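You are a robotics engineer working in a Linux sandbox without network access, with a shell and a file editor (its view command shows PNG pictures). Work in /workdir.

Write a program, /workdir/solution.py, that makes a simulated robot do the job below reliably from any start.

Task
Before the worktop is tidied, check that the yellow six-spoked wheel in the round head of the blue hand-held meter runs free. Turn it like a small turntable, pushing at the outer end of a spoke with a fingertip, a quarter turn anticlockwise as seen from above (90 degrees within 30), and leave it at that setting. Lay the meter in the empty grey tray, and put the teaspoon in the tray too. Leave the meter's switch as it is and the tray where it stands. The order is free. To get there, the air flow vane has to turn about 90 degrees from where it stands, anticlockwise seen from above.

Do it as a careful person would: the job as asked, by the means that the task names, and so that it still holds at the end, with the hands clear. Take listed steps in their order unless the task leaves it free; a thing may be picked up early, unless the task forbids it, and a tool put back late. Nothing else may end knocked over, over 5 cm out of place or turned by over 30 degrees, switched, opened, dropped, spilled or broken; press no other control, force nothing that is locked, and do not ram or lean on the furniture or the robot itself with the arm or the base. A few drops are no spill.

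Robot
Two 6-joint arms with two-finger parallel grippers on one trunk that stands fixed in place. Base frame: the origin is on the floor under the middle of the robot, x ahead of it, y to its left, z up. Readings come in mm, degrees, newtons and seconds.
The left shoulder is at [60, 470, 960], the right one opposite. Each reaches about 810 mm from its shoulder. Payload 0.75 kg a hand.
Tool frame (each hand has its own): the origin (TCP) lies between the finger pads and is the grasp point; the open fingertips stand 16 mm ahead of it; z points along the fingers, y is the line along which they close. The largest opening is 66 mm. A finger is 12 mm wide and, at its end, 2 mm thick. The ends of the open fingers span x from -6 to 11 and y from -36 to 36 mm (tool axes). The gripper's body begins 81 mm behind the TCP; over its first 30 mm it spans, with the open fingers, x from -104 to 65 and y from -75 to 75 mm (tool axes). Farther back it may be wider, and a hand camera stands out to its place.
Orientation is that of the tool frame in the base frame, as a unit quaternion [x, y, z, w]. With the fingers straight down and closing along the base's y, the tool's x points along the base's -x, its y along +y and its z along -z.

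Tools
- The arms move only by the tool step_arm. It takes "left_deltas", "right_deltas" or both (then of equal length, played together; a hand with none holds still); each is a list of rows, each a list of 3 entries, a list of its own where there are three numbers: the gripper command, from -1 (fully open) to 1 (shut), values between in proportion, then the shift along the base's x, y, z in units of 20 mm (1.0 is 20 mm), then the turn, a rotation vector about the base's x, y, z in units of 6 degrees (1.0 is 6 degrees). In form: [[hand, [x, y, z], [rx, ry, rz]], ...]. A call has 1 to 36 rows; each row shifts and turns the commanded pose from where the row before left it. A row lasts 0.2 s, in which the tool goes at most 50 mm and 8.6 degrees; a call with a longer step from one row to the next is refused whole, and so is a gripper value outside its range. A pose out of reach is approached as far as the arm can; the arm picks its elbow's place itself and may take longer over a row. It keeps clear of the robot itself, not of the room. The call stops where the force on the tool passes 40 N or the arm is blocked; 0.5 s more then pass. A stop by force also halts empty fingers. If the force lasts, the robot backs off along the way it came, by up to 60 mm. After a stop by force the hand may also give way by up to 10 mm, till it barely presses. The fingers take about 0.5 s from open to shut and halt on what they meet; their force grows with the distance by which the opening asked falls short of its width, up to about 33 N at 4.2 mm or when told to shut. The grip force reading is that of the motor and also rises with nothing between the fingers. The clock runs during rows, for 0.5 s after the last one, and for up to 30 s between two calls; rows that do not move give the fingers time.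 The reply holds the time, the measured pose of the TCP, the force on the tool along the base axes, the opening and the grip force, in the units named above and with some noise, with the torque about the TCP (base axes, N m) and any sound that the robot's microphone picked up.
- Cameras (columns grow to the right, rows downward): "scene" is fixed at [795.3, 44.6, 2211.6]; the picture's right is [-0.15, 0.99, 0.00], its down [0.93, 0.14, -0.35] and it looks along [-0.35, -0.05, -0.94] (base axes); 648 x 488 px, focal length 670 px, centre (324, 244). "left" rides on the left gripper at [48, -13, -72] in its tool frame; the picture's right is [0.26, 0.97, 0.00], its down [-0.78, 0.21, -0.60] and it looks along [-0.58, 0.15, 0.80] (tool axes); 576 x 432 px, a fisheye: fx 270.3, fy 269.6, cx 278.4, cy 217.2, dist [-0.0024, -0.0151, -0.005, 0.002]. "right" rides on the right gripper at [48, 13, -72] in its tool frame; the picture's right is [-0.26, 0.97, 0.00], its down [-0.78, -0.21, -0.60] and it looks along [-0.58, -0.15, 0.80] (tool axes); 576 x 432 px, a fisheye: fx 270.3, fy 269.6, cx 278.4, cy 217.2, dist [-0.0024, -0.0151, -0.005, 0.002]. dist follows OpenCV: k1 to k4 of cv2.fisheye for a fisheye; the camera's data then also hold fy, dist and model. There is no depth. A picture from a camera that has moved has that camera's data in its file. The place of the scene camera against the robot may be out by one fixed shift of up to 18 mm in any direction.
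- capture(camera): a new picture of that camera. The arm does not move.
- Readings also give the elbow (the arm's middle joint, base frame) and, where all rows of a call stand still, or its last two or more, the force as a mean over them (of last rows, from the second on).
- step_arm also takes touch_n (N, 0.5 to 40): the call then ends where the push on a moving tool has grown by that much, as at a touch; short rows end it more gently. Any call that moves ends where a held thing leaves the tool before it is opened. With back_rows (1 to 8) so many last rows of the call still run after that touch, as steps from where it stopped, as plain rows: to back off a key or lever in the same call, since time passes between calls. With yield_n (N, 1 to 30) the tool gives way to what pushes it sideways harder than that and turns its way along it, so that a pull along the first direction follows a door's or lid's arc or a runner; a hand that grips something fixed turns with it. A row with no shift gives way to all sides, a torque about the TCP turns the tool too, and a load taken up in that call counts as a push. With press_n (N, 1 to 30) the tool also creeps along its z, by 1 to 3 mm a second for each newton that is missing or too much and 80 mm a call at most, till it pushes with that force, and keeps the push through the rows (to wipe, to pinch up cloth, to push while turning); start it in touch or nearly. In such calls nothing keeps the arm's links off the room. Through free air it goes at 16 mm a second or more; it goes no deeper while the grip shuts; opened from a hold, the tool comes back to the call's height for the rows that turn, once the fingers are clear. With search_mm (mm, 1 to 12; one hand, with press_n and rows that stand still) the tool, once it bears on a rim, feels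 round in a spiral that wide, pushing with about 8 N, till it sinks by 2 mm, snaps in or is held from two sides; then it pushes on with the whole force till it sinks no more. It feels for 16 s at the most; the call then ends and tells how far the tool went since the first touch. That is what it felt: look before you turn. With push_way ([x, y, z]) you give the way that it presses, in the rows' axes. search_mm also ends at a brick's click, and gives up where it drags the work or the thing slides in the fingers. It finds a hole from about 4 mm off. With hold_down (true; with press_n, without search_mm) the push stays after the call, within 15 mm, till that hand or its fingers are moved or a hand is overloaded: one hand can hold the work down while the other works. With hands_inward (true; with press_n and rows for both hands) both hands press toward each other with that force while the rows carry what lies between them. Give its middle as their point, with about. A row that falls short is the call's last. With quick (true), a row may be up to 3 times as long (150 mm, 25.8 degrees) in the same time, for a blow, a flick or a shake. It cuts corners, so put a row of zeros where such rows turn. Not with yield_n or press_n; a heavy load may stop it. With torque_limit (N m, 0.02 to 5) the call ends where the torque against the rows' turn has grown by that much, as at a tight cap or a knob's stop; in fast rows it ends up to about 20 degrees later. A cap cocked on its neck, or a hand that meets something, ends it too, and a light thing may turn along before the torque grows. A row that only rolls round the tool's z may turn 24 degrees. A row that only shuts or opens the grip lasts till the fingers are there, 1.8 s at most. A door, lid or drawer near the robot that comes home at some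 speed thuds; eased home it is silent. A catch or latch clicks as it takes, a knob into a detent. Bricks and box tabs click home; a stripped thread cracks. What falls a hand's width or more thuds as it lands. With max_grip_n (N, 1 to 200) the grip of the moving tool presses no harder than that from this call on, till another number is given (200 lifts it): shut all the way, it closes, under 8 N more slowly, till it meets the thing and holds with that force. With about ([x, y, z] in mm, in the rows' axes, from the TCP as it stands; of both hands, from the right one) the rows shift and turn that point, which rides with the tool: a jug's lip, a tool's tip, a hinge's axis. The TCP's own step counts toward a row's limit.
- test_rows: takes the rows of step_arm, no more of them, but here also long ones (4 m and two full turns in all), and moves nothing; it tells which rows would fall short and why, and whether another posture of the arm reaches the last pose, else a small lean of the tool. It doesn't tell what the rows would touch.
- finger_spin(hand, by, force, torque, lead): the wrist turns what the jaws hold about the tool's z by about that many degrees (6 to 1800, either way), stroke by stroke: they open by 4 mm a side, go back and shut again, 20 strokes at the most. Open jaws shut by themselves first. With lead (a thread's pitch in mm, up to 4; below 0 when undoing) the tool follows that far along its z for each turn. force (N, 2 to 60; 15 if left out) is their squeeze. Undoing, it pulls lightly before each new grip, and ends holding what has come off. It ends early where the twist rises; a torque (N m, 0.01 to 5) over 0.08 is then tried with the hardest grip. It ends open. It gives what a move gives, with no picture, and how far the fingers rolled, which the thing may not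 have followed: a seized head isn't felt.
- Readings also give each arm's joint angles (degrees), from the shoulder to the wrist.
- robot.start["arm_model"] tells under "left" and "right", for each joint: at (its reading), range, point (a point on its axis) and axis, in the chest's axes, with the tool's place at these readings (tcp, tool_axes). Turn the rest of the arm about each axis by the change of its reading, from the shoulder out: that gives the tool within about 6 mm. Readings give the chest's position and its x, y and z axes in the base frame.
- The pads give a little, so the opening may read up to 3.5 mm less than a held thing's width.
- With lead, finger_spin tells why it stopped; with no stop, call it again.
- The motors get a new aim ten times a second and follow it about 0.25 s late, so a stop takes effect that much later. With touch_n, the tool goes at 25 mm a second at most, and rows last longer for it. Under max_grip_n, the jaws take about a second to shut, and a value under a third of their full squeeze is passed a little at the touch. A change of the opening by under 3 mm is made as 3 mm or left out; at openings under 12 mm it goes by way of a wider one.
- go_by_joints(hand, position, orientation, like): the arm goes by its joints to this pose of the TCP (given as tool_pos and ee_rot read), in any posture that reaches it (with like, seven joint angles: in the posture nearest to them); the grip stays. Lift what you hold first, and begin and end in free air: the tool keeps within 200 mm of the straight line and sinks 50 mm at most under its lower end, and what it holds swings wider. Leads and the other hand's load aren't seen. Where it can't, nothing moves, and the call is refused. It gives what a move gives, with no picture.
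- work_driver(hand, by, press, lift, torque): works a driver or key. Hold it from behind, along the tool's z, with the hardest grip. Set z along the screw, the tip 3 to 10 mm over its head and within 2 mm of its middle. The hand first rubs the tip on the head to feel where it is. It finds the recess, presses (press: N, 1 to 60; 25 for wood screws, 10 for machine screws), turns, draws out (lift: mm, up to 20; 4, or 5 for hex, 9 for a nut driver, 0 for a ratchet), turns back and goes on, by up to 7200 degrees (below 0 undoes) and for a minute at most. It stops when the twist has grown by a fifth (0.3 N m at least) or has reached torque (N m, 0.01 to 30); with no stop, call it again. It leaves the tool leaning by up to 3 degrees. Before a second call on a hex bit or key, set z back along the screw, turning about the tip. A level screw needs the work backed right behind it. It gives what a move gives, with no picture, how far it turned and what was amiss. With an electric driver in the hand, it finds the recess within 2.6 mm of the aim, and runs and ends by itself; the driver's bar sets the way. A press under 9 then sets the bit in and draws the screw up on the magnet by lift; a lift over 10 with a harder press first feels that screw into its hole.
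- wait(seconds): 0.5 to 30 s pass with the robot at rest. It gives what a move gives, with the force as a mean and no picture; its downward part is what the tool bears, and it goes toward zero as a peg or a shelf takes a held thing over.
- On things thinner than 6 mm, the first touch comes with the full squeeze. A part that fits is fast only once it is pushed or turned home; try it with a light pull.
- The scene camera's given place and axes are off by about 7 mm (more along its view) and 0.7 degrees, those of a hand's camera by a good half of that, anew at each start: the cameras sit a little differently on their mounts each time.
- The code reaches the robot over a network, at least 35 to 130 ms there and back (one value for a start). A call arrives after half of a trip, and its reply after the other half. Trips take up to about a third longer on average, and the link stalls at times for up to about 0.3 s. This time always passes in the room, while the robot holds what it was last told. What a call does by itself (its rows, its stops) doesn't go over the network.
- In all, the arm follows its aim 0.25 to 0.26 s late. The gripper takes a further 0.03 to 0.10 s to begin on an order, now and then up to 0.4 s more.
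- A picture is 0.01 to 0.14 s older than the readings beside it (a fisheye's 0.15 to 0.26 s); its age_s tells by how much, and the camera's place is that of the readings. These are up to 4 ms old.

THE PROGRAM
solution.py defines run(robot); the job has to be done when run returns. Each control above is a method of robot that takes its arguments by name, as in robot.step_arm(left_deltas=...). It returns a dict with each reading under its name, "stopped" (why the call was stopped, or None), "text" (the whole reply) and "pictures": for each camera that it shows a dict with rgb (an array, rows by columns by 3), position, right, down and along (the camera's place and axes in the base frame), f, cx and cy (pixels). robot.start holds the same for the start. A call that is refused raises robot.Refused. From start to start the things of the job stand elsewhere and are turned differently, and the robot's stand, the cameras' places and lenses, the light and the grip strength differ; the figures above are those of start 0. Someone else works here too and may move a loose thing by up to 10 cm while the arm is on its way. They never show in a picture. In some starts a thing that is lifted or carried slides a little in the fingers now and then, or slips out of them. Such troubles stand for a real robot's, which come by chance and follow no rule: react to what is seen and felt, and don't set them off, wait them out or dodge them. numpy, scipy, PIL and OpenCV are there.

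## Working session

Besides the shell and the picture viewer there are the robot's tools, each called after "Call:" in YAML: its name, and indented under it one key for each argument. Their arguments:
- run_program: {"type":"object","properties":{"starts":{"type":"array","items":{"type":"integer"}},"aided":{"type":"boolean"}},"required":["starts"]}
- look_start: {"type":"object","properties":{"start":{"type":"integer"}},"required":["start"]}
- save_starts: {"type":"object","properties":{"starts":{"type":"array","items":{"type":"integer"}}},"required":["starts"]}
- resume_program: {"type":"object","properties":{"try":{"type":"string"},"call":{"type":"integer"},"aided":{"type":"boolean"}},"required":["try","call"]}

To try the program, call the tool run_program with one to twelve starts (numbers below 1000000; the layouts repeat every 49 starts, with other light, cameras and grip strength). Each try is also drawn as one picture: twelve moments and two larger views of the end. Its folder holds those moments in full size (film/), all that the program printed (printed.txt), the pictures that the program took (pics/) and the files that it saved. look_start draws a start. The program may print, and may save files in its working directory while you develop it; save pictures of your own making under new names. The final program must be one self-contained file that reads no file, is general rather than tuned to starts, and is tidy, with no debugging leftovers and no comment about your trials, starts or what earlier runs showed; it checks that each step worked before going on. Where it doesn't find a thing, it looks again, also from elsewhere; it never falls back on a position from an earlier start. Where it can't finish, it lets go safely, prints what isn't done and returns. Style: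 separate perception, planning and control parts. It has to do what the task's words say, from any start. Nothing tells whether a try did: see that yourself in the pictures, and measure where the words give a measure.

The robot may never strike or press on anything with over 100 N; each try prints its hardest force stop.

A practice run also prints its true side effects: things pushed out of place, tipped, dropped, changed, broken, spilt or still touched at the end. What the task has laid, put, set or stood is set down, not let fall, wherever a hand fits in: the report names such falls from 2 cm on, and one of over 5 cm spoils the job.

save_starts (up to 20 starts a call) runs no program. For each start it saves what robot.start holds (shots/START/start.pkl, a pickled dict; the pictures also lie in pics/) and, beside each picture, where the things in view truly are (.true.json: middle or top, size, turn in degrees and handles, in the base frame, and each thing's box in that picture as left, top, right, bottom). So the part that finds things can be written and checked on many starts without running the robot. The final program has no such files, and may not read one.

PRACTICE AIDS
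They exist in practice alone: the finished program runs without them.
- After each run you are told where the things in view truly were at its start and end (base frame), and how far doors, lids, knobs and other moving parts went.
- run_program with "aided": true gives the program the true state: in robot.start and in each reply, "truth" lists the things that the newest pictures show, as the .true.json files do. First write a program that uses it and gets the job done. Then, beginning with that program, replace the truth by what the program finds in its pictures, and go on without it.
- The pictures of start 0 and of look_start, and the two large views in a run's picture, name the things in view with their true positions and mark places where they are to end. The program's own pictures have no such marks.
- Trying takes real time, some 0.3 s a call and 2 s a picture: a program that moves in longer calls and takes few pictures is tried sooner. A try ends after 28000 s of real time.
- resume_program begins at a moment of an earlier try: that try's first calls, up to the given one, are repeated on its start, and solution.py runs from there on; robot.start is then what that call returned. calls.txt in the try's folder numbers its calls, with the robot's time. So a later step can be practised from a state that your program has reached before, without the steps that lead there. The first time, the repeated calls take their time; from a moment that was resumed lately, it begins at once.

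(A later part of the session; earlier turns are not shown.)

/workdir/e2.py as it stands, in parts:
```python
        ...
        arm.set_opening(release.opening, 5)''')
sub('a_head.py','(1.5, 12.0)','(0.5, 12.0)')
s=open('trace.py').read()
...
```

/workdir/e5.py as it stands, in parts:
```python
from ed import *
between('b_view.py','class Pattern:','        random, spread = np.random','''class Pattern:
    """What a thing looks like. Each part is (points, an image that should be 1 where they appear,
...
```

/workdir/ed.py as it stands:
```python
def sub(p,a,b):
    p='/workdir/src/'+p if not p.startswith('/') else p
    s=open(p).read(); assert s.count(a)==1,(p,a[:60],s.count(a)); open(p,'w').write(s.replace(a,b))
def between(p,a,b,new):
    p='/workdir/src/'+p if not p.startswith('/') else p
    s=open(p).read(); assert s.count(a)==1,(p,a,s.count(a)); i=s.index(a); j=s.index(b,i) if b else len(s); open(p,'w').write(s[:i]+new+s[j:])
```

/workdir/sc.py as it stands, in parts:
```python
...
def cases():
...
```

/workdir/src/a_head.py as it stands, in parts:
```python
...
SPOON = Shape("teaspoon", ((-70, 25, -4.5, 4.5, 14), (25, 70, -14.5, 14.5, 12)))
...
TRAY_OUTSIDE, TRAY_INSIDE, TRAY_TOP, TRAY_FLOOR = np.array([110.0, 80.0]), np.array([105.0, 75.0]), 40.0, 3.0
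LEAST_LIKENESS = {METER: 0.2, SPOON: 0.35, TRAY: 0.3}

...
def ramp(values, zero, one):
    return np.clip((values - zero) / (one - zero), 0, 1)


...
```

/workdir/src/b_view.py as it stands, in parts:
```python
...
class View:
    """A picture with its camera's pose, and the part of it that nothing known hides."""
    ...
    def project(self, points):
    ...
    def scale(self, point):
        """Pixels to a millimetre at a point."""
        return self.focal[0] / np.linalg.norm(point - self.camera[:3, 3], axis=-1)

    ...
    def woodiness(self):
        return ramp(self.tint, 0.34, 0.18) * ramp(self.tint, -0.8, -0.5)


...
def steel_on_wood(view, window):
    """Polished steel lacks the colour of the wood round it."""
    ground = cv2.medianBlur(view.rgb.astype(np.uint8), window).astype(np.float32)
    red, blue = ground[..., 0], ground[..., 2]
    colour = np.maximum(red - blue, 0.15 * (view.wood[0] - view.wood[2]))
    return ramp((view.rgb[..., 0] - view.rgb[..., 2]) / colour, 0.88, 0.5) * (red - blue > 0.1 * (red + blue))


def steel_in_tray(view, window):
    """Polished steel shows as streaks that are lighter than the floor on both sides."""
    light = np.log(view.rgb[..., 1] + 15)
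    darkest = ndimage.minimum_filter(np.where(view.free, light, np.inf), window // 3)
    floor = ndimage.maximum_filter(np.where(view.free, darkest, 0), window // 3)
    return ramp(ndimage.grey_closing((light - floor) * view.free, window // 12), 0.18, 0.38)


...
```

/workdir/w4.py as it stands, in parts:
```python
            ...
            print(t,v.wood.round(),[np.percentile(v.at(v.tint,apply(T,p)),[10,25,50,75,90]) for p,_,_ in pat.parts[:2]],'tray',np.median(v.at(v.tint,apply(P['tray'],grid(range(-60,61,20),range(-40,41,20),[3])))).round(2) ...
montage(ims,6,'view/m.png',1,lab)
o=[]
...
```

```bash
cd /workdir && cat src/h_job.py; cat trace.py sm.sh ev.sh tr.sh sc.py
```

```text
Held = namedtuple("Held", "shape hold origin")


class Job:
    """The steps of the job, each of which looks whether it worked."""

    ROUGH, CLOSE, TRACKED = (30, 6, 12), (6, 2, 3), (3, 1, 1)

    def __init__(self, robot):
        self.robot = robot
        self.arms = {side: Arm(robot, side) for side in ("left", "right")}
        self.kinematics = {side: arm.kinematics for side, arm in self.arms.items()}
        self.world, self.wheel = World(), Wheel()
        self.scene_shift, self.meter_by_hand = np.zeros(3), None
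        self.misses, self.failed_carries, self.stops_made = defaultdict(list), defaultdict(list), Counter()
        self.stowed, self.held = set(), None

    # ---- Looking ----

    def survey(self):
        """Park the hands, and find the things with the scene camera. What a hand's camera has seen
        lying in the tray is left as it is."""
        self.park()
        view, poses = View(self.robot.capture(camera="scene")["pictures"]["scene"]), self.world.poses
        view.camera = pose(self.scene_shift) @ view.camera
        settled = self.stowed and self.stowed | {TRAY}
        for shape in (shape for shape in (METER, SPOON, TRAY) if shape not in settled):
            frame = search_for(shape, view, self.false_places(shape), poses.get(TRAY) if shape is TRAY else None)
            if frame is not None:
                poses[shape] = self.align_scene(view, frame) if shape is METER else frame
        if TRAY not in poses:
            self.search_by_hand(TRAY)
        self.world.map_worktop(view)

    def align_scene(self, view, meter):
        """Shift the scene camera so that it agrees with the hands' last sight of the meter."""
        by_hand, self.meter_by_hand = self.meter_by_hand, None
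        if by_hand is None or distance(meter, by_hand) > 45:
            return meter
        shift = (by_hand - meter)[:3, 3] * [1, 1, 0]
        self.scene_shift += shift
        view.camera = pose(shift) @ view.camera
        return pose(shift) @ meter

    def false_places(self, shape):
        """Places where a thing seemed to be, but a close look has missed it more than once."""
        return [place for place in self.misses[shape] if (distance(np.array(self.misses[shape]), place) < 35).sum() > 1]

    def search_by_hand(self, shape):
        """Look for a thing in the tray, and from one place after another above the worktop."""
        def views():
            for arm in self.arms.values() if shape is not TRAY else ():
                yield self.inspect(TRAY, self.use(arm.side)), self.world.poses[TRAY]
            for point in grid((420, 560), (0, 220, -220, 440, -440), [WORKTOP_Z]):
                arm = self.nearest_arm(point)
                arm.move(arm.kinematics.lookout(point, LOOKOUT_HEIGHT + 50))
                yield arm.look(), None

        for view, tray in views():
            frame = search_for(shape, self.without_meter(view, shape), self.false_places(shape), tray, tray)
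            if frame is not None:
                self.world.poses[shape] = frame
                return
        raise Trouble("the %s is nowhere to be seen" % shape.name)

    def without_meter(self, view, shape):
        """The meter's edges could pass for the spoon, and are left out when that is sought."""
        if shape is SPOON and METER in self.stowed:
            view.hide_thing(METER, self.world.poses[METER])
        return view

    def observe(self, arm, view, shape, spread):
        """Measure a lying thing near where it is thought to be. Returns whether it is there."""
        tray = self.world.tray_under(shape)
        sighting = measure(shape, view, self.world.poses[shape], spread, tray)
        if sighting is None:
            return False
        frame, height = sighting.pose, WORKTOP_Z + (0 if tray is None else TRAY_FLOOR)
        if shape is not SPOON and tilt_of(frame) < 9 and abs(frame[2, 3] - height) < 18:
            frame = arm.level(view, frame, height)
        self.world.update(shape, frame)
        self.stowed.discard(shape)
        if shape is not TRAY and self.world.in_tray(shape) and tilt_of(frame) < 9:
            self.stowed.add(shape)
        if shape is METER:
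            self.meter_by_hand = frame
        if sighting.spoke is not None:
            self.wheel.note(sighting.spoke)
        return True

    def inspect(self, shape, arm=None):
        """Measure a thing from above with a hand's camera, also if it has been moved meanwhile."""
        if shape not in self.world.poses:
            self.search_by_hand(shape)
        expected = self.world.poses[shape]
        arm = arm or self.nearest_arm(expected[:3, 3])
        for height in (LOOKOUT_HEIGHT, LOOKOUT_HEIGHT - 25):
            arm.move(arm.kinematics.lookout(self.world.poses[shape][:3, 3], height))
            view = self.without_meter(arm.look(), shape)
            if self.observe(arm, view, shape, self.ROUGH):
                return view
            frame = search_for(shape, view, (), expected, self.world.tray_under(shape))
            self.world.poses[shape] = expected if frame is None else frame
        self.misses[shape].append(expected)
        del self.world.poses[shape]
        self.stowed -= {METER, SPOON} if shape is TRAY else {shape}
        raise Trouble("the %s is not where it seemed to be" % shape.name)

    def check_tray(self, arm):
        """Look into the tray, and note what lies properly in it."""
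        view = self.inspect(TRAY, arm)
        for shape in (METER, SPOON):
            self.stowed.discard(shape)
            if self.world.in_tray(shape) and self.observe(arm, view, shape, self.ROUGH):
                view.hide_thing(shape, self.world.poses[shape])

    # ---- Moving ----

    def park(self):
        for arm in self.arms.values():
            arm.park()

    def use(self, side):
        """An arm to work with; the other is put out of its way."""
        for arm in self.arms.values():
            if arm.side != side:
                arm.park()
        return self.arms[side]

    def nearest_arm(self, point):
        return self.use(min(self.arms, key=lambda side: np.linalg.norm(self.kinematics[side].shoulder - point)))

    def approach(self, arm, shape, target, spread, tolerance, planned):
        """Go to the pose that target() gives for a thing's pose, and look and correct till it is met."""
        for _ in range(4):
            arm.move(target(self.world.poses[shape]), 120 if spread is self.ROUGH else 50)
            if not self.observe(arm, arm.look(), shape, spread):
                raise Trouble("the %s was lost from sight" % shape.name)
            frame = self.world.poses[shape]
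            if distance(frame, planned) > 30 or abs(wrap(yaw_of(frame) - yaw_of(planned))) > 15:
                raise Trouble("the %s has been moved" % shape.name)
            miss = (arm.tool - arm.kinematics.within_reach(target(frame)))[:3, 3]
            if np.linalg.norm(miss * [1, 1, 0.4]) < tolerance:
                return
        if np.linalg.norm(miss * [1, 1, 0.4]) > 2.5 * tolerance:
            raise Trouble("the hand does not get to its place over the %s" % shape.name)

    # ---- The wheel ----

    def read_wheel(self):
        self.inspect(METER)
        if self.wheel.first is None:
            raise Trouble("the wheel's spokes cannot be made out")

    def turn_wheel(self):
        self.inspect(METER)
        planned = self.world.poses[METER]
        stroke = plan_stroke(self.world, self.kinematics, self.wheel.spoke, self.wheel.lacking)
        arm = self.use(stroke.side)

        def above(height):
            return lambda meter: meter @ stroke.tool(stroke.start, height, min(arm.opening, PUSH_OPENING + 2))

        self.approach(arm, METER, above(80), self.ROUGH, 20, planned)
        arm.set_opening(PUSH_OPENING)
        self.approach(arm, METER, above(30), self.CLOSE, 4, planned)
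        self.approach(arm, METER, above(14), self.TRACKED, 1.5, planned)
        self.approach(arm, METER, above(6), self.TRACKED, 1.5, planned)
        lacking = self.wheel.lacking
        self.push_round(arm, stroke)
        for height in (6, 20):
            arm.move(raised(arm.tool, height), 25)
            self.observe(arm, arm.look(), METER, self.TRACKED)
        arm.rise(FREE_HEIGHT)
        arm.set_opening(FULL_OPENING)
        self.inspect(METER, arm)
        if abs(self.wheel.lacking) > abs(lacking) - 8:
            raise Trouble("the wheel did not follow the fingertip")

    def push_round(self, arm, stroke):
        """Set the fingertip between two spokes and take it round, looking after each short step."""
        way, angle, depth = np.sign(stroke.end - stroke.start), stroke.start, 0.0
        step, unseen, turned = 0.0, 0.0, self.wheel.turned
        while True:
            arm.move(self.world.poses[METER] @ stroke.tool(angle, depth, arm.opening), 25)
            sighting = measure(METER, arm.look(), self.world.poses[METER], self.TRACKED)
            unseen += step
            if sighting is not None and sighting.spoke is not None:
                self.world.update(METER, sighting.pose)
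                self.wheel.note(sighting.spoke, way * unseen / 2)
                unseen = 0.0
            slip = way * (angle - stroke.start - (self.wheel.turned - turned))
            step = min(15, way * self.wheel.lacking - unseen - 3, way * (stroke.end - angle) + 10)
            if step < 3 or unseen > 25 or slip > 45:
                return
            tip = apply(inverse(self.world.poses[METER]) @ arm.tool, stroke.tip(arm.opening)) - HUB
            angle, depth = angle + way * step, max(-0.5 if stroke.pitch else -1.5, min(tip[2] - 1.2, 1.5))

    # ---- Carrying ----

    def stow(self, shape):
        """Take a thing to the tray, or as far as one arm can bring it."""
        self.inspect(shape)
        if shape in self.stowed:
            return
        goals = goal_places(self.world, self.kinematics, shape)
        carry = plan_carry(self.world, self.kinematics, shape, goals, self.failed_carries[shape], self.stops_made[shape])
        self.failed_carries[shape].append(carry)
        arm, to_tray = self.use(carry.side), self.world.over_tray(carry.place[:3, 3])
        from_tray = inverse(self.world.poses[TRAY])
        if to_tray:
            self.check_tray(arm)
        self.pick(arm, shape, carry.hold)
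        if to_tray:
            place = self.carry_to_tray(arm, from_tray @ carry.place, (from_tray @ goals[0], goals[1]))
        else:
            place = carry.place
            self.carry_to(arm, place)
        self.set_down(arm, place)
        self.failed_carries[shape].clear()
        if to_tray:
            self.check_tray(arm)
        else:
            self.stops_made[shape] += 1
            self.inspect(shape, arm)

    def pick(self, arm, shape, hold):
        grip, planned = GRIPS[shape], self.world.poses[shape]

        def above(height):
            return lambda thing: raised(arm.kinematics.leaned(thing @ hold, grip.take.lean), height)

        def drawn_back(thing):
            return arm.kinematics.tipped(above(34)(thing) @ pose([0, 0, -55]))

        self.approach(arm, shape, drawn_back, self.ROUGH, 15, planned)
        arm.set_opening(grip.take.opening)
        self.approach(arm, shape, above(34), self.CLOSE, 2 if shape is METER else 3, planned)
        thing = self.world.poses[shape]
        if shape is SPOON:
            self.touch_down(arm, above(0)(thing))
        elif arm.lower(above(-1)(thing)) and distance(arm.tool, thing @ hold) > 7:
            raise Trouble("the fingers met something on their way round the meter")
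        arm.set_opening(0, 6)
        self.held = Held(shape, hold, self.world.poses.pop(shape))
        self.stowed.discard(shape)
        self.check_hold(arm)

    def check_hold(self, arm):
        """Make sure that the thing is in the hand, and see how it sits there. Returns the picture."""
        shape, hold, _ = self.held
        view = arm.look()
        if not GRIPS[shape].held[0] < arm.opening < GRIPS[shape].held[1]:
            raise Trouble("the %s is not in the fingers" % shape.name)
        if shape is METER:
            guess = arm.tool @ inverse(hold)
            sighting = measure(shape, view, guess, (4, 4, 3)) or measure(shape, view, guess, (12, 12, 4))
            if sighting is not None:
                self.held = self.held._replace(hold=inverse(sighting.pose) @ arm.tool)
                if sighting.spoke is not None:
                    self.wheel.note(sighting.spoke)
        view.hide_thing(shape, arm.tool @ inverse(self.held.hold))
        return view

    def carry_to(self, arm, place):
        """Lift the held thing and bring it above a place."""
        shape, hold, _ = self.held
        thing = arm.tool @ inverse(hold)
        start, end = (flat_pose(*frame[:2, 3], yaw_of(frame), WORKTOP_Z + CARRY_HEIGHT) for frame in (thing, place))
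        path = carry_path(self.world, arm.kinematics, shape, hold, start, end)
        if thing[2, 3] < start[2, 3] - 10 or path[0, 2, 3] > arm.tool[2, 3] + 10:
            lift = raised(start @ hold, max(path[0, 2, 3] - (start @ hold)[2, 3], 0))
            arm.move(arm.kinematics.tipped(arm.kinematics.leaned(lift, GRIPS[shape].release.lean)), 60)
            self.check_hold(arm)
            path = carry_path(self.world, arm.kinematics, shape, self.held.hold, start, end)
        arm.follow(path)

    def carry_to_tray(self, arm, place, goals):
        """Bring the held thing above a place in the tray, given in the tray's frame like the other
        goals. Returns the place for it that the last look shows best."""
        shape = self.held.shape
        for attempt in range(4):
            self.carry_to(arm, self.world.poses[TRAY] @ place)
            self.observe(arm, self.check_hold(arm), TRAY, self.CLOSE)
            tray = self.world.poses[TRAY]
            goal = best_goal(self.world, arm.kinematics, shape, self.held.hold, (tray @ goals[0], goals[1]), tray @ place)
            place = inverse(tray) @ goal
            miss = (arm.tool - goal @ self.held.hold)[:2, 3]
            askew = wrap(yaw_of(arm.tool @ inverse(self.held.hold)) - yaw_of(goal))
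            if np.hypot(*miss) < 4 + 2 * attempt and abs(askew) < 4 + attempt:
                break
        return goal

    def touch_down(self, arm, target):
        """Lower the hand till it touches, which it should do near a pose."""
        if not (arm.lower(raised(target, 14)) or arm.lower(raised(target, -24), 5.5)):
            raise Trouble("the hand found no surface")
        if arm.tool[2, 3] > target[2, 3] + 14:
            raise Trouble("the hand met something too soon")

    def set_down(self, arm, place):
        shape, hold, _ = self.held
        release = GRIPS[shape].release
        self.touch_down(arm, arm.kinematics.leaned(place @ hold, release.lean))
        if shape is SPOON:
            arm.move(raised(arm.tool, 4), 20)  # Fingertips that open on the tray's floor drag it along.
        arm.set_opening(release.opening, 5)
        self.held, self.world.poses[shape] = None, place
        arm.move(arm.kinematics.tipped(raised(arm.tool, CARRY_HEIGHT)), 50)
        arm.rise(FREE_HEIGHT)
        arm.set_opening(FULL_OPENING)

    def let_go(self):
        """After trouble: lay down what a hand still holds, and take the hands up."""
        for arm in self.arms.values():
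            if self.held is not None and arm.grip == 1 and arm.opening > GRIPS[self.held.shape].held[0]:
                try:
                    self.carry_to(arm, self.held.origin)
                    self.set_down(arm, self.held.origin)
                except Trouble:
                    arm.lower(raised(arm.tool, WORKTOP_Z - arm.tool[2, 3]))
                    arm.set_opening(arm.opening + 10)
            arm.rise(FREE_HEIGHT)
        self.held = None

    # ---- The whole job ----

    def steps_left(self):
        """What is still to do, as {what is not done: the step that does it}."""
        steps = {}
        if self.wheel.first is None:
            steps["the wheel is not looked at"] = self.read_wheel
        elif abs(self.wheel.lacking) > WHEEL_TOLERANCE - (5 if self.world.in_tray(METER) else 13):
            steps["the wheel is not at a quarter turn"] = self.turn_wheel
        for shape in (METER, SPOON):
            if shape not in self.stowed:
                steps["the %s is not in the tray" % shape.name] = partial(self.stow, shape)
        return steps


def run(robot):
    job, failures = Job(robot), Counter()
    for _ in range(MOST_ROUNDS):
        task = "the things are not found"
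        try:
            job.let_go()
            job.survey()
            steps = job.steps_left()
            task = next((name for name in steps if failures[name] < MOST_FAILURES), None)
            if task is None:
                break
            steps[task]()
        except (Trouble, robot.Refused) as trouble:
            print("Trouble: %s." % trouble)
            failures[task] += 1
            if failures["the things are not found"] >= MOST_FAILURES:
                break
    try:
        job.let_go()
        job.park()
    except (Trouble, robot.Refused) as trouble:
        print("The hands are not clear: %s." % trouble)
    for name in job.steps_left():
        print("Not done: %s." % name)
# development only
import pickle,traceback,time
np.set_printoptions(precision=1,suppress=True,linewidth=200)
_run=run
def run(robot):
    out=open('trace.txt','w');LOG=[];MOV=[];TR={};st={'t':0,'n':0}
    def P(*a): print('%5.1f #%d'%(st['t'],st['n']),*a,file=out,flush=True)
    def watch(r):
        for t in r.get('truth',[]):
            if 'top' in t:continue
            o=TR.get(t['name']);TR[t['name']]=t
            if o and 'centre' in t and t['name'] not in ('air flow vane','air flow meter switch'):
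                dd=np.array(t['centre'])-o['centre'];h=st['job'].held if 'job' in st else None
                if np.abs(dd).max()>1.5 and not(h and h.shape.name in t['name']):P('  MOVED',t['name'],dd)
    class R:
        start=robot.start;Refused=robot.Refused
        def step_arm(s,**k):
            r=robot.step_arm(**k);st['t']=r['time_s'];st['n']+=1
            sd='left' if 'left_deltas' in k else 'right';st['F']=np.array(r[sd+'_contact_force'])
            MOV.append(dict(n=st['n'],side=sd,rows=k[sd+'_deltas'],stopped=r['stopped'],**{a:r[sd+'_'+a] for a in ('tool_pos','ee_rot','contact_force','wrist_torque','finger_gap','joint angles')}))
            watch(r)
            if r['stopped']:P('  STOP',r['stopped'][:110],'F',st['F'],'gap',r[sd+'_finger_gap'])
            for l in r['text'].split('\n'):
                if 'sound' in l.lower() or 'heard' in l.lower():P('  SOUND',l)
            return r
        def capture(s,camera):
            r=robot.capture(camera=camera);st['n']+=1
            watch(r);return r
    g=globals();_m=g['measure'];_s=g['search_for']
    def truth(shape):
        t=TR.get({'meter':'air flow meter','tray':'door kit tray','teaspoon':'teaspoon'}[shape.name])
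        return '' if not t else 'TRUE %s %.0f t%s'%(np.array(t['centre']),wrap(t['yaw']+90*(shape is METER)),t['tilt'])+(' w%s'%TR['air flow vane']['now'] if shape is METER and 'air flow vane' in TR else '')
    def d(f): return '%s y%.0f t%.1f'%(f[:3,3],yaw_of(f),tilt_of(f))
    info={}
    for C in (MeterFit,TrayFit):
        def w(C=C,i=C.__init__):
            def init(s,*a): i(s,*a);info['fit']='%s %.2f'%(s.found,s.share)
            C.__init__=init
        w()
    _r=Pattern.refine
    def refine(s,*a):
        r=_r(s,*a);info['lik']=max(info.get('lik',0),round(float(r[1]),2));return r
    Pattern.refine=refine
    def measure(shape,view,guess,spread,*a):
        info.clear();r=_m(shape,view,guess,spread,*a)
        LOG.append(dict(n=st['n'],shape=shape.name,picture=view.picture,camera=view.camera,free=np.packbits(view.free),guess=guess,spread=spread,args=a,pose=None if r is None else r.pose,spoke=None if r is None else r.spoke,truth=dict(TR)))
        P(' measure',shape.name,spread[0],*info.values(),'NONE' if r is None else d(r.pose)+('' if r.spoke is None else ' spoke %.1f'%r.spoke),truth(shape));return r
    def search_for(shape,view,*a):
        info.clear();r=_s(shape,view,*a)
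        if view.fisheye or r is None:LOG.append(dict(n=st['n'],shape='find'+shape.name,picture=view.picture,camera=view.camera,free=np.packbits(view.free),args=a,pose=r))
        P(' search',shape.name,*info.values(),'NONE' if r is None else d(r),truth(shape));return r
    g['measure']=measure;g['search_for']=search_for
    def wrapf(owner,name,show=None):
        f=owner[name] if isinstance(owner,dict) else getattr(owner,name)
        def h(*a,**k):
            if not show:P(name,*[getattr(x,'name',getattr(x,'side','')) for x in a[1:]])
            try:r=f(*a,**k)
            except Trouble as e:
                if not getattr(e,'shown',0):e.shown=1;P('TROUBLE',e)
                raise
            if show:P(name,show(r,*a))
            return r
        owner.__setitem__(name,h) if isinstance(owner,dict) else setattr(owner,name,h)
    for n in ('survey','turn_wheel','stow','pick','set_down','check_tray','carry_to','search_by_hand'):wrapf(Job,n)
    wrapf(Job,'touch_down',lambda r,s,arm,t:'%s F%s slack %.0f'%(arm.tool[:3,3]-t[:3,3],st['F'],arm.kinematics.slack(arm.tool)))
    _l=Arm.lower
    def lower(s,t,*a):
        st['zs']=[s.tool[2,3]-t[2,3]];st['low']=(s,t);r=_l(s,t,*a);st['low']=None;P('  lower',r,np.array(st['zs']));return r
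    Arm.lower=lower
    _p=Arm.play
    def play(s,*a):
        _p(s,*a)
        if st.get('low'):st['zs'].append(s.tool[2,3]-st['low'][1][2,3])
    Arm.play=play
    wrapf(Job,'check_hold',lambda r,s,arm:'gap %.1f hold %s y%.0f p%.1f thing %s slack %.0f'%(arm.opening,s.held.hold[:3,3],yaw_of(s.held.hold),np.degrees(np.arcsin(-s.held.hold[2,0])),d(arm.tool@inverse(s.held.hold)),arm.kinematics.slack(arm.tool)))
    wrapf(g,'plan_stroke',lambda r,*a:(st.__setitem__('stroke',r),r)[1])
    wrapf(g,'plan_carry',lambda r,w,*a:'%s %.2f hold %s y%.0f p%.0f place %s rel %s'%(r.side,r.score,r.hold[:3,3],yaw_of(r.hold),np.degrees(np.arcsin(-r.hold[2,0])),d(r.place),d(inverse(w.poses[TRAY])@r.place)))
    _i=Job.__init__
    def init(s,r):_i(s,r);st['job']=s
    Job.__init__=init
    _n=Wheel.note
    def note(s,*a):
        _n(s,*a);j=st['job'];k=st.get('stroke');x=''
        if k and j.arms[k.side].opening<30:
            arm=j.arms[k.side];t=apply(inverse(j.world.poses[METER])@arm.tool,k.tip(arm.opening))-HUB
            x='tip r%.1f a%.0f z%.1f F%s'%(np.hypot(*t[:2]),np.degrees(np.arctan2(t[1],t[0])),t[2],st['F'])
        if x:P('   wheel %.1f'%s.turned,x)
    Wheel.note=note
    try:_run(R())
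    except Exception:
        traceback.print_exc();traceback.print_exc(file=out)
    print('t %.0f calls %d wheel %.1f'%(st['t'],st['n'],st['job'].wheel.turned))
    for e in LOG:
        p=dict(e['picture']);p['rgb']=cv2.imencode('.png',np.asarray(p['rgb']))[1];e['picture']=p
    pickle.dump(({k:v for k,v in robot.start.items() if k!='pictures'},MOV),open('mov.pkl','wb'))
    pickle.dump(LOG,open('log.pkl','wb'))
#!/bin/bash
# troubles, stops and moved things of runs
for r in runs/$1_start*; do echo "== $r $(grep -c plan_carry $r/trace.txt) carries, $(grep -c plan_stroke $r/trace.txt) strokes"; grep -h "MOVED\|TROUBLE\|SOUND\|NONE\|Error\|search_by" $r/trace.txt | grep -v "measure tray 6 \|MOVED \(teaspoon\|air flow meter\) \[ *-\?[0-4]\. *-\?[0-4]\. *-\?[0-4]\.\]\|meter 12 " | sed 's/np.float64//g; s/  */ /g; s/\(\.[0-9][0-9]\)[0-9]*/\1/g' | cut -c1-${2:-110} | head -${3:-12}; done
#!/bin/bash
# key events of runs
for r in runs/$1_start*; do echo "== $r"; grep -h "MOVED\|plan_\|TROUBLE\|STOP\|touch_down\|SOUND\|NONE\|Error\|search_by" $r/trace.txt | grep -v "measure tray 6 " | sed 's/np.float64//g; s/  */ /g; s/\(\.[0-9]\)[0-9]*/\1/g' | cut -c1-${2:-150}; done
#!/bin/bash
# usage: tr.sh run_start [from] [to] : condensed trace
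grep -v " search \|survey$\|carry_to \|   wheel " runs/$1/trace.txt | sed -n "${2:-1},${3:-999}p" | sed 's/np.float64//g; s/ measure//; s/  */ /g' | cut -c1-170
# scene search statistics
from p1 import *
import glob,os
np.set_printoptions(precision=2,suppress=True,linewidth=200)
def cases():
    A=[]
    for s in sorted(int(x) for x in os.listdir('shots')):
        try:A.append((str(s),pickle.load(open(f'shots/{s}/start.pkl','rb'))['pictures']['scene'],poses(truth(s))))
        except KeyError:pass
    seen=set()
    for r in sorted(glob.glob('runs/0[1-9]?_start*'))[::-1]:
        s=int(r.split('start')[1]);f=sorted(glob.glob(r+'/pics/*_scene.png'))
        if len(f)<2 or s in seen or int(r[5:8])<11 or s%49>37:continue
        seen.add(s);p=json.load(open(f[1][:-3]+'json'));p['rgb']=cv2.imread(f[1])[...,::-1].copy();A.append(('r%d'%s,p,poses(truth(s%49))))
    return A
def one(a):
    tag,pic,P=a;v=View(pic);o=[]
    for n,pat,sp,per in (('meter',meter_pattern(v),5,360),('tray',tray_pattern(v),10,180),('spoon',spoon_pattern(v,np.array([420,0,915])),5,360)):
        if n not in WHICH:continue
        sp=grid(np.arange(*WORK_X,sp),np.arange(*WORK_Y,sp),[915]);F,sc=pat.search(sp)
        T,lt=pat.refine(P[n],[25,25,8,0,0,4]);_,lf=pat.search(sp,[P[n]@pose(d) for d in grid((-100,-50,0,50,100),(-60,-30,0,30,60),[0])])
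        ok=distance(F,P[n])<45 and abs(wrap(yaw_of(F)-yaw_of(P[n]),per))<12
        o.append((n,tag,bool(ok),sc,lt,lf,np.array([np.nanmean(v.at(im,apply(T,p))) for p,im,w in pat.parts])))
    return o
WHICH=sys.argv[1:] or ('meter','tray','spoon')
if __name__=='__main__':
    R=sum(Pool().map(one,cases()),[])
    for n in WHICH:
        r=sorted([x for x in R if x[0]==n],key=lambda x:x[4]-x[5])
        print(n,len(r),'wrong',sum(not x[2] for x in r),'true pct',np.percentile([x[4] for x in r],[0,3,10,25,50]),'false pct',np.percentile([x[5] for x in r],[50,90,97,100]))
        for x in r[:10]:print('   ',x[1],x[2],'found %.2f true %.2f false %.2f'%x[3:6],x[6])
```

```bash
cd /workdir && cat p1.py | head -60; cat w5.py; cat build.py; nproc
```

```text
import pickle,json,time,sys
from core import *
from multiprocessing import Pool
np.set_printoptions(precision=1,suppress=True,linewidth=170)
def truth(s):
    T={}
    for c in ['scene','left','right']:
        for t in json.load(open(f'shots/{s}/pics/000_{c}.true.json'))['things']:
            if 'top' not in t:T.setdefault(t['name'],t)
    return T
def poses(T):
    f=lambda n,d:flat_pose(*T[n]['centre'][:2],T[n]['yaw']+d)
    return {'meter':f('air flow meter',90),'tray':f('door kit tray',0),'spoon':f('teaspoon',0)}
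def one(a):
    tag,pic,T=a;P=poses(T);v=View(pic);o=str(tag);t0=time.time()
    for n,pat,sp,per in (('meter',meter_pattern(v),5,360),('tray',tray_pattern(v),10,180),('spoon',spoon_pattern(v,np.array([420,0,915]),True),5,360)):
        sp=grid(np.arange(*WORK_X,sp),np.arange(*WORK_Y,sp),[915]);F,sc=pat.search(sp);_,sc2=pat.search(sp,[F]+[F@pose(d) for d in grid((-80,-40,0,40,80),(-50,-25,0,25,50),[0])])
        o+=' | %s %.2f (%.2f) %s %.0f'%(n[0],sc,sc2,(F[:3,3]-P[n][:3,3]).round().astype(int),wrap(yaw_of(F)-yaw_of(P[n]),per))
    return o+' %.1fs'%(time.time()-t0)
if __name__=='__main__':
    A=[]
    for s in [1,7,14,17,25,32]:
        e=pickle.load(open(f'runs/009_start{s}/log.pkl','rb'))[0];A.append(('p%d'%s,e[1],e[6]))
    for s in range(38): A.append((s,pickle.load(open(f'shots/{s}/start.pkl','rb'))['pictures']['scene'],truth(s)))
    for r in Pool().map(one,A):print(r)
from sc import *
import core
C=[c for i,c in enumerate(cases()) if c[0] in('109','r9','r16','r14','31','14','119','82','50','9','16') or i%6==0]
def f(a):
    lo,hi,t0,t1=a
    def steel_on_wood(view, window):
        ground = cv2.medianBlur(view.rgb.astype(np.uint8), window).astype(np.float32)
        red, blue = ground[..., 0], ground[..., 2]
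        colour = np.maximum(red - blue, 0.15 * (view.wood[0] - view.wood[2]))
        greyer=np.log((view.rgb[...,2]+6)/(view.rgb[...,0]+6)*(red+6)/(blue+6))
        return np.maximum(ramp((view.rgb[..., 0] - view.rgb[..., 2]) / colour, lo,hi),ramp(greyer,t0,t1)) * (red - blue > 0.1 * (red + blue))
    core.steel_on_wood=steel_on_wood;o=[]
    for tag,pic,P in C:
        v=View(pic);pat=spoon_pattern(v,np.array([420,0,915]));sp=grid(np.arange(*WORK_X,5),np.arange(*WORK_Y,5),[915])
        T,lt=pat.refine(P['spoon'],[25,25,8,0,0,4]);_,lf=pat.search(sp,[P['spoon']@pose(d) for d in grid((-100,-50,0,50,100),(-60,-30,0,30,60),[0])]);o.append((lt,lf))
    o=np.array(o);i=np.argsort(o[:,0])[:5];return a,[C[k][0] for k in i],o[i,0],o[i,1],np.median(o,0),o[:,1].max()
for r in Pool().map(f,[(.88,.5,9,10),(.92,.68,9,10),(.88,.5,.04,.16),(.92,.68,.03,.12)]):print(*r)
import sys,glob
parts=sorted(glob.glob('src/[a-y]_*.py'))
s=''.join(open(p).read() for p in parts).rstrip()+'\n'
open('core.py','w').write(s)
for extra in sys.argv[1:]: s+='\n\n'+open(extra).read()
open('solution.py','w').write(s)
2
```

```bash
cd /workdir && python ed.py 2>/dev/null; cat ed.py; time python sc.py spoon
```

```text
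def sub(p,a,b):
    p='/workdir/src/'+p if not p.startswith('/') else p
    s=open(p).read(); assert s.count(a)==1,(p,a[:60],s.count(a)); open(p,'w').write(s.replace(a,b))
def between(p,a,b,new):
    p='/workdir/src/'+p if not p.startswith('/') else p
    s=open(p).read(); assert s.count(a)==1,(p,a,s.count(a)); i=s.index(a); j=s.index(b,i) if b else len(s); open(p,'w').write(s[:i]+new+s[j:])
spoon 118 wrong 2 true pct [0.18 0.45 0.71 0.81 0.89] false pct [0.2  0.27 0.31 0.36]
    109 False found 0.26 true 0.26 false 0.26 [0.53 0.56 0.94]
    r9 True found 0.19 true 0.18 false 0.10 [0.39 0.52 0.94]
    80 False found 0.20 true 0.22 false 0.10 [0.97 0.67 0.58]
    r14 True found 0.51 true 0.51 false 0.26 [0.95 0.54 1.  ]
    r16 True found 0.40 true 0.39 false 0.12 [0.97 0.41 1.  ]
    31 True found 0.50 true 0.50 false 0.21 [1.   0.72 0.84]
    14 True found 0.54 true 0.54 false 0.24 [0.94 0.58 1.  ]
    119 True found 0.63 true 0.62 false 0.21 [0.88 0.94 0.87]
    82 True found 0.79 true 0.79 false 0.34 [0.98 0.81 1.  ]
    50 True found 0.72 true 0.71 false 0.26 [0.98 0.76 0.98]
real	1m35.830s
user	2m30.406s
sys	0m3.534s
```

```bash
cd /workdir && cat > w6.py <<'E'
from sc import *
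C={c[0]:c for c in cases()}
rows=[]
for tag in ('109','r9','80','r16','r14','31'):
    _,pic,P=C[tag];v=View(pic);c=v.project(P['spoon'][:3,3]).astype(int)
    win=2*int(np.clip(30*v.scale(np.array([420,0,915])),8,60))+1
    st=steel_on_wood(v,win)
    sl=np.s_[c[1]-50:c[1]+50,c[0]-50:c[0]+50]
    a=np.asarray(pic['rgb'])[sl];b=np.repeat((st[sl]*255).astype(np.uint8)[...,None],3,2);w=np.repeat((v.woodiness[sl]*255).astype(np.uint8)[...,None],3,2)
    rows.append(cv2.resize(np.vstack([a,b,w]),None,fx=2.6,fy=2.6,interpolation=cv2.INTER_NEAREST))
    print(tag,v.wood,np.median(a.reshape(-1,3),0))
cv2.imwrite('view/m.png',np.hstack(rows)[...,::-1])
E
python w6.py
```

```text
109 [117.98 115.8   89.27] [140. 141. 117.]
r9 [157.34 139.91 114.3 ] [176. 165. 147.]
80 [127.11 110.03  78.5 ] [137. 123.  93.]
r16 [166.58 152.96 125.95] [181. 170. 148.]
r14 [156.52 131.71  95.29] [165. 142. 107.]
31 [133.23 117.45  86.33] [125. 112.  95.]
```

View /workdir/view/m.png

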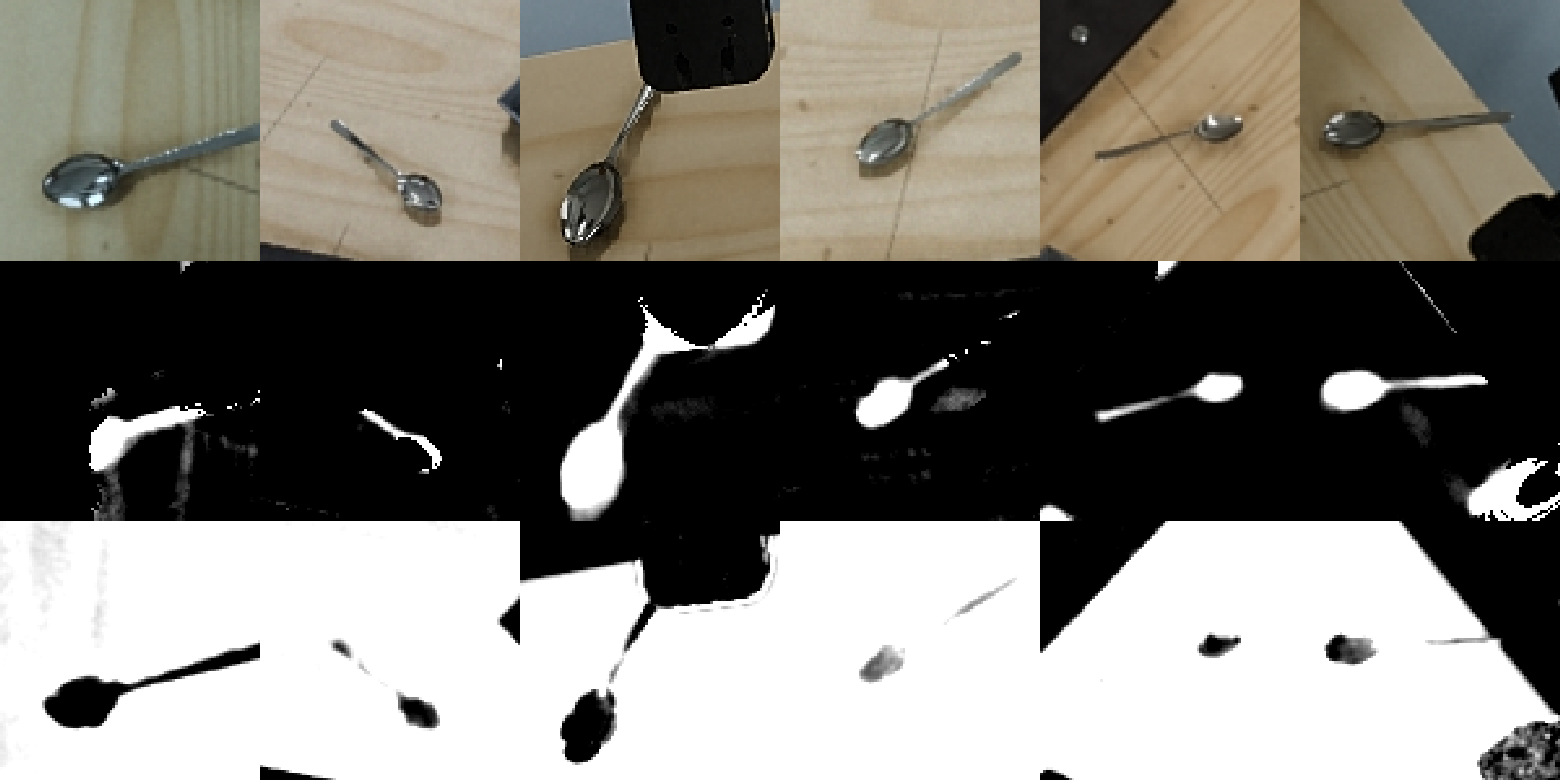

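```bash
cd /workdir && cat > e6.py <<'E'
from ed import *
between('b_view.py','def steel_on_wood','def steel_in_tray','''def steel_on_wood(view, window):
    """Polished steel lacks the colour of the wood round it."""
    ground = cv2.medianBlur(view.rgb.astype(np.uint8), window).astype(np.float32)
    red, blue = ground[..., 0], ground[..., 2]
    wood_red, _, wood_blue = view.wood
    on_wood = (red - blue) / (red + blue + 8) > 0.3 * (wood_red - wood_blue) / (wood_red + wood_blue + 8)
    colour = np.maximum(red - blue, 0.15 * (wood_red - wood_blue))
    return ramp((view.rgb[..., 0] - view.rgb[..., 2]) / colour, 0.88, 0.5) * on_wood


''')
sub('a_head.py','METER: 0.2, SPOON','METER: 0.33, SPOON')
E
python e6.py && python build.py trace.py && time python sc.py spoon
```

```text
spoon 118 wrong 1 true pct [0.22 0.58 0.75 0.81 0.89] false pct [0.21 0.27 0.32 0.4 ]
    80 False found 0.20 true 0.22 false 0.09 [0.98 0.67 0.57]
    r14 True found 0.51 true 0.51 false 0.26 [0.95 0.54 1.  ]
    31 True found 0.51 true 0.50 false 0.22 [1.   0.72 0.84]
    14 True found 0.54 true 0.54 false 0.24 [0.94 0.58 1.  ]
    119 True found 0.63 true 0.62 false 0.22 [0.88 0.94 0.87]
    50 True found 0.72 true 0.71 false 0.30 [0.98 0.76 0.98]
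    82 True found 0.79 true 0.79 false 0.34 [0.98 0.81 1.  ]
    85 True found 0.71 true 0.71 false 0.23 [0.93 0.77 0.99]
    r0 True found 0.67 true 0.67 false 0.17 [0.99 0.72 0.97]
    r1 True found 0.78 true 0.78 false 0.26 [0.98 0.92 0.93]
real	2m3.215s
user	2m54.871s
sys	0m3.733s
```

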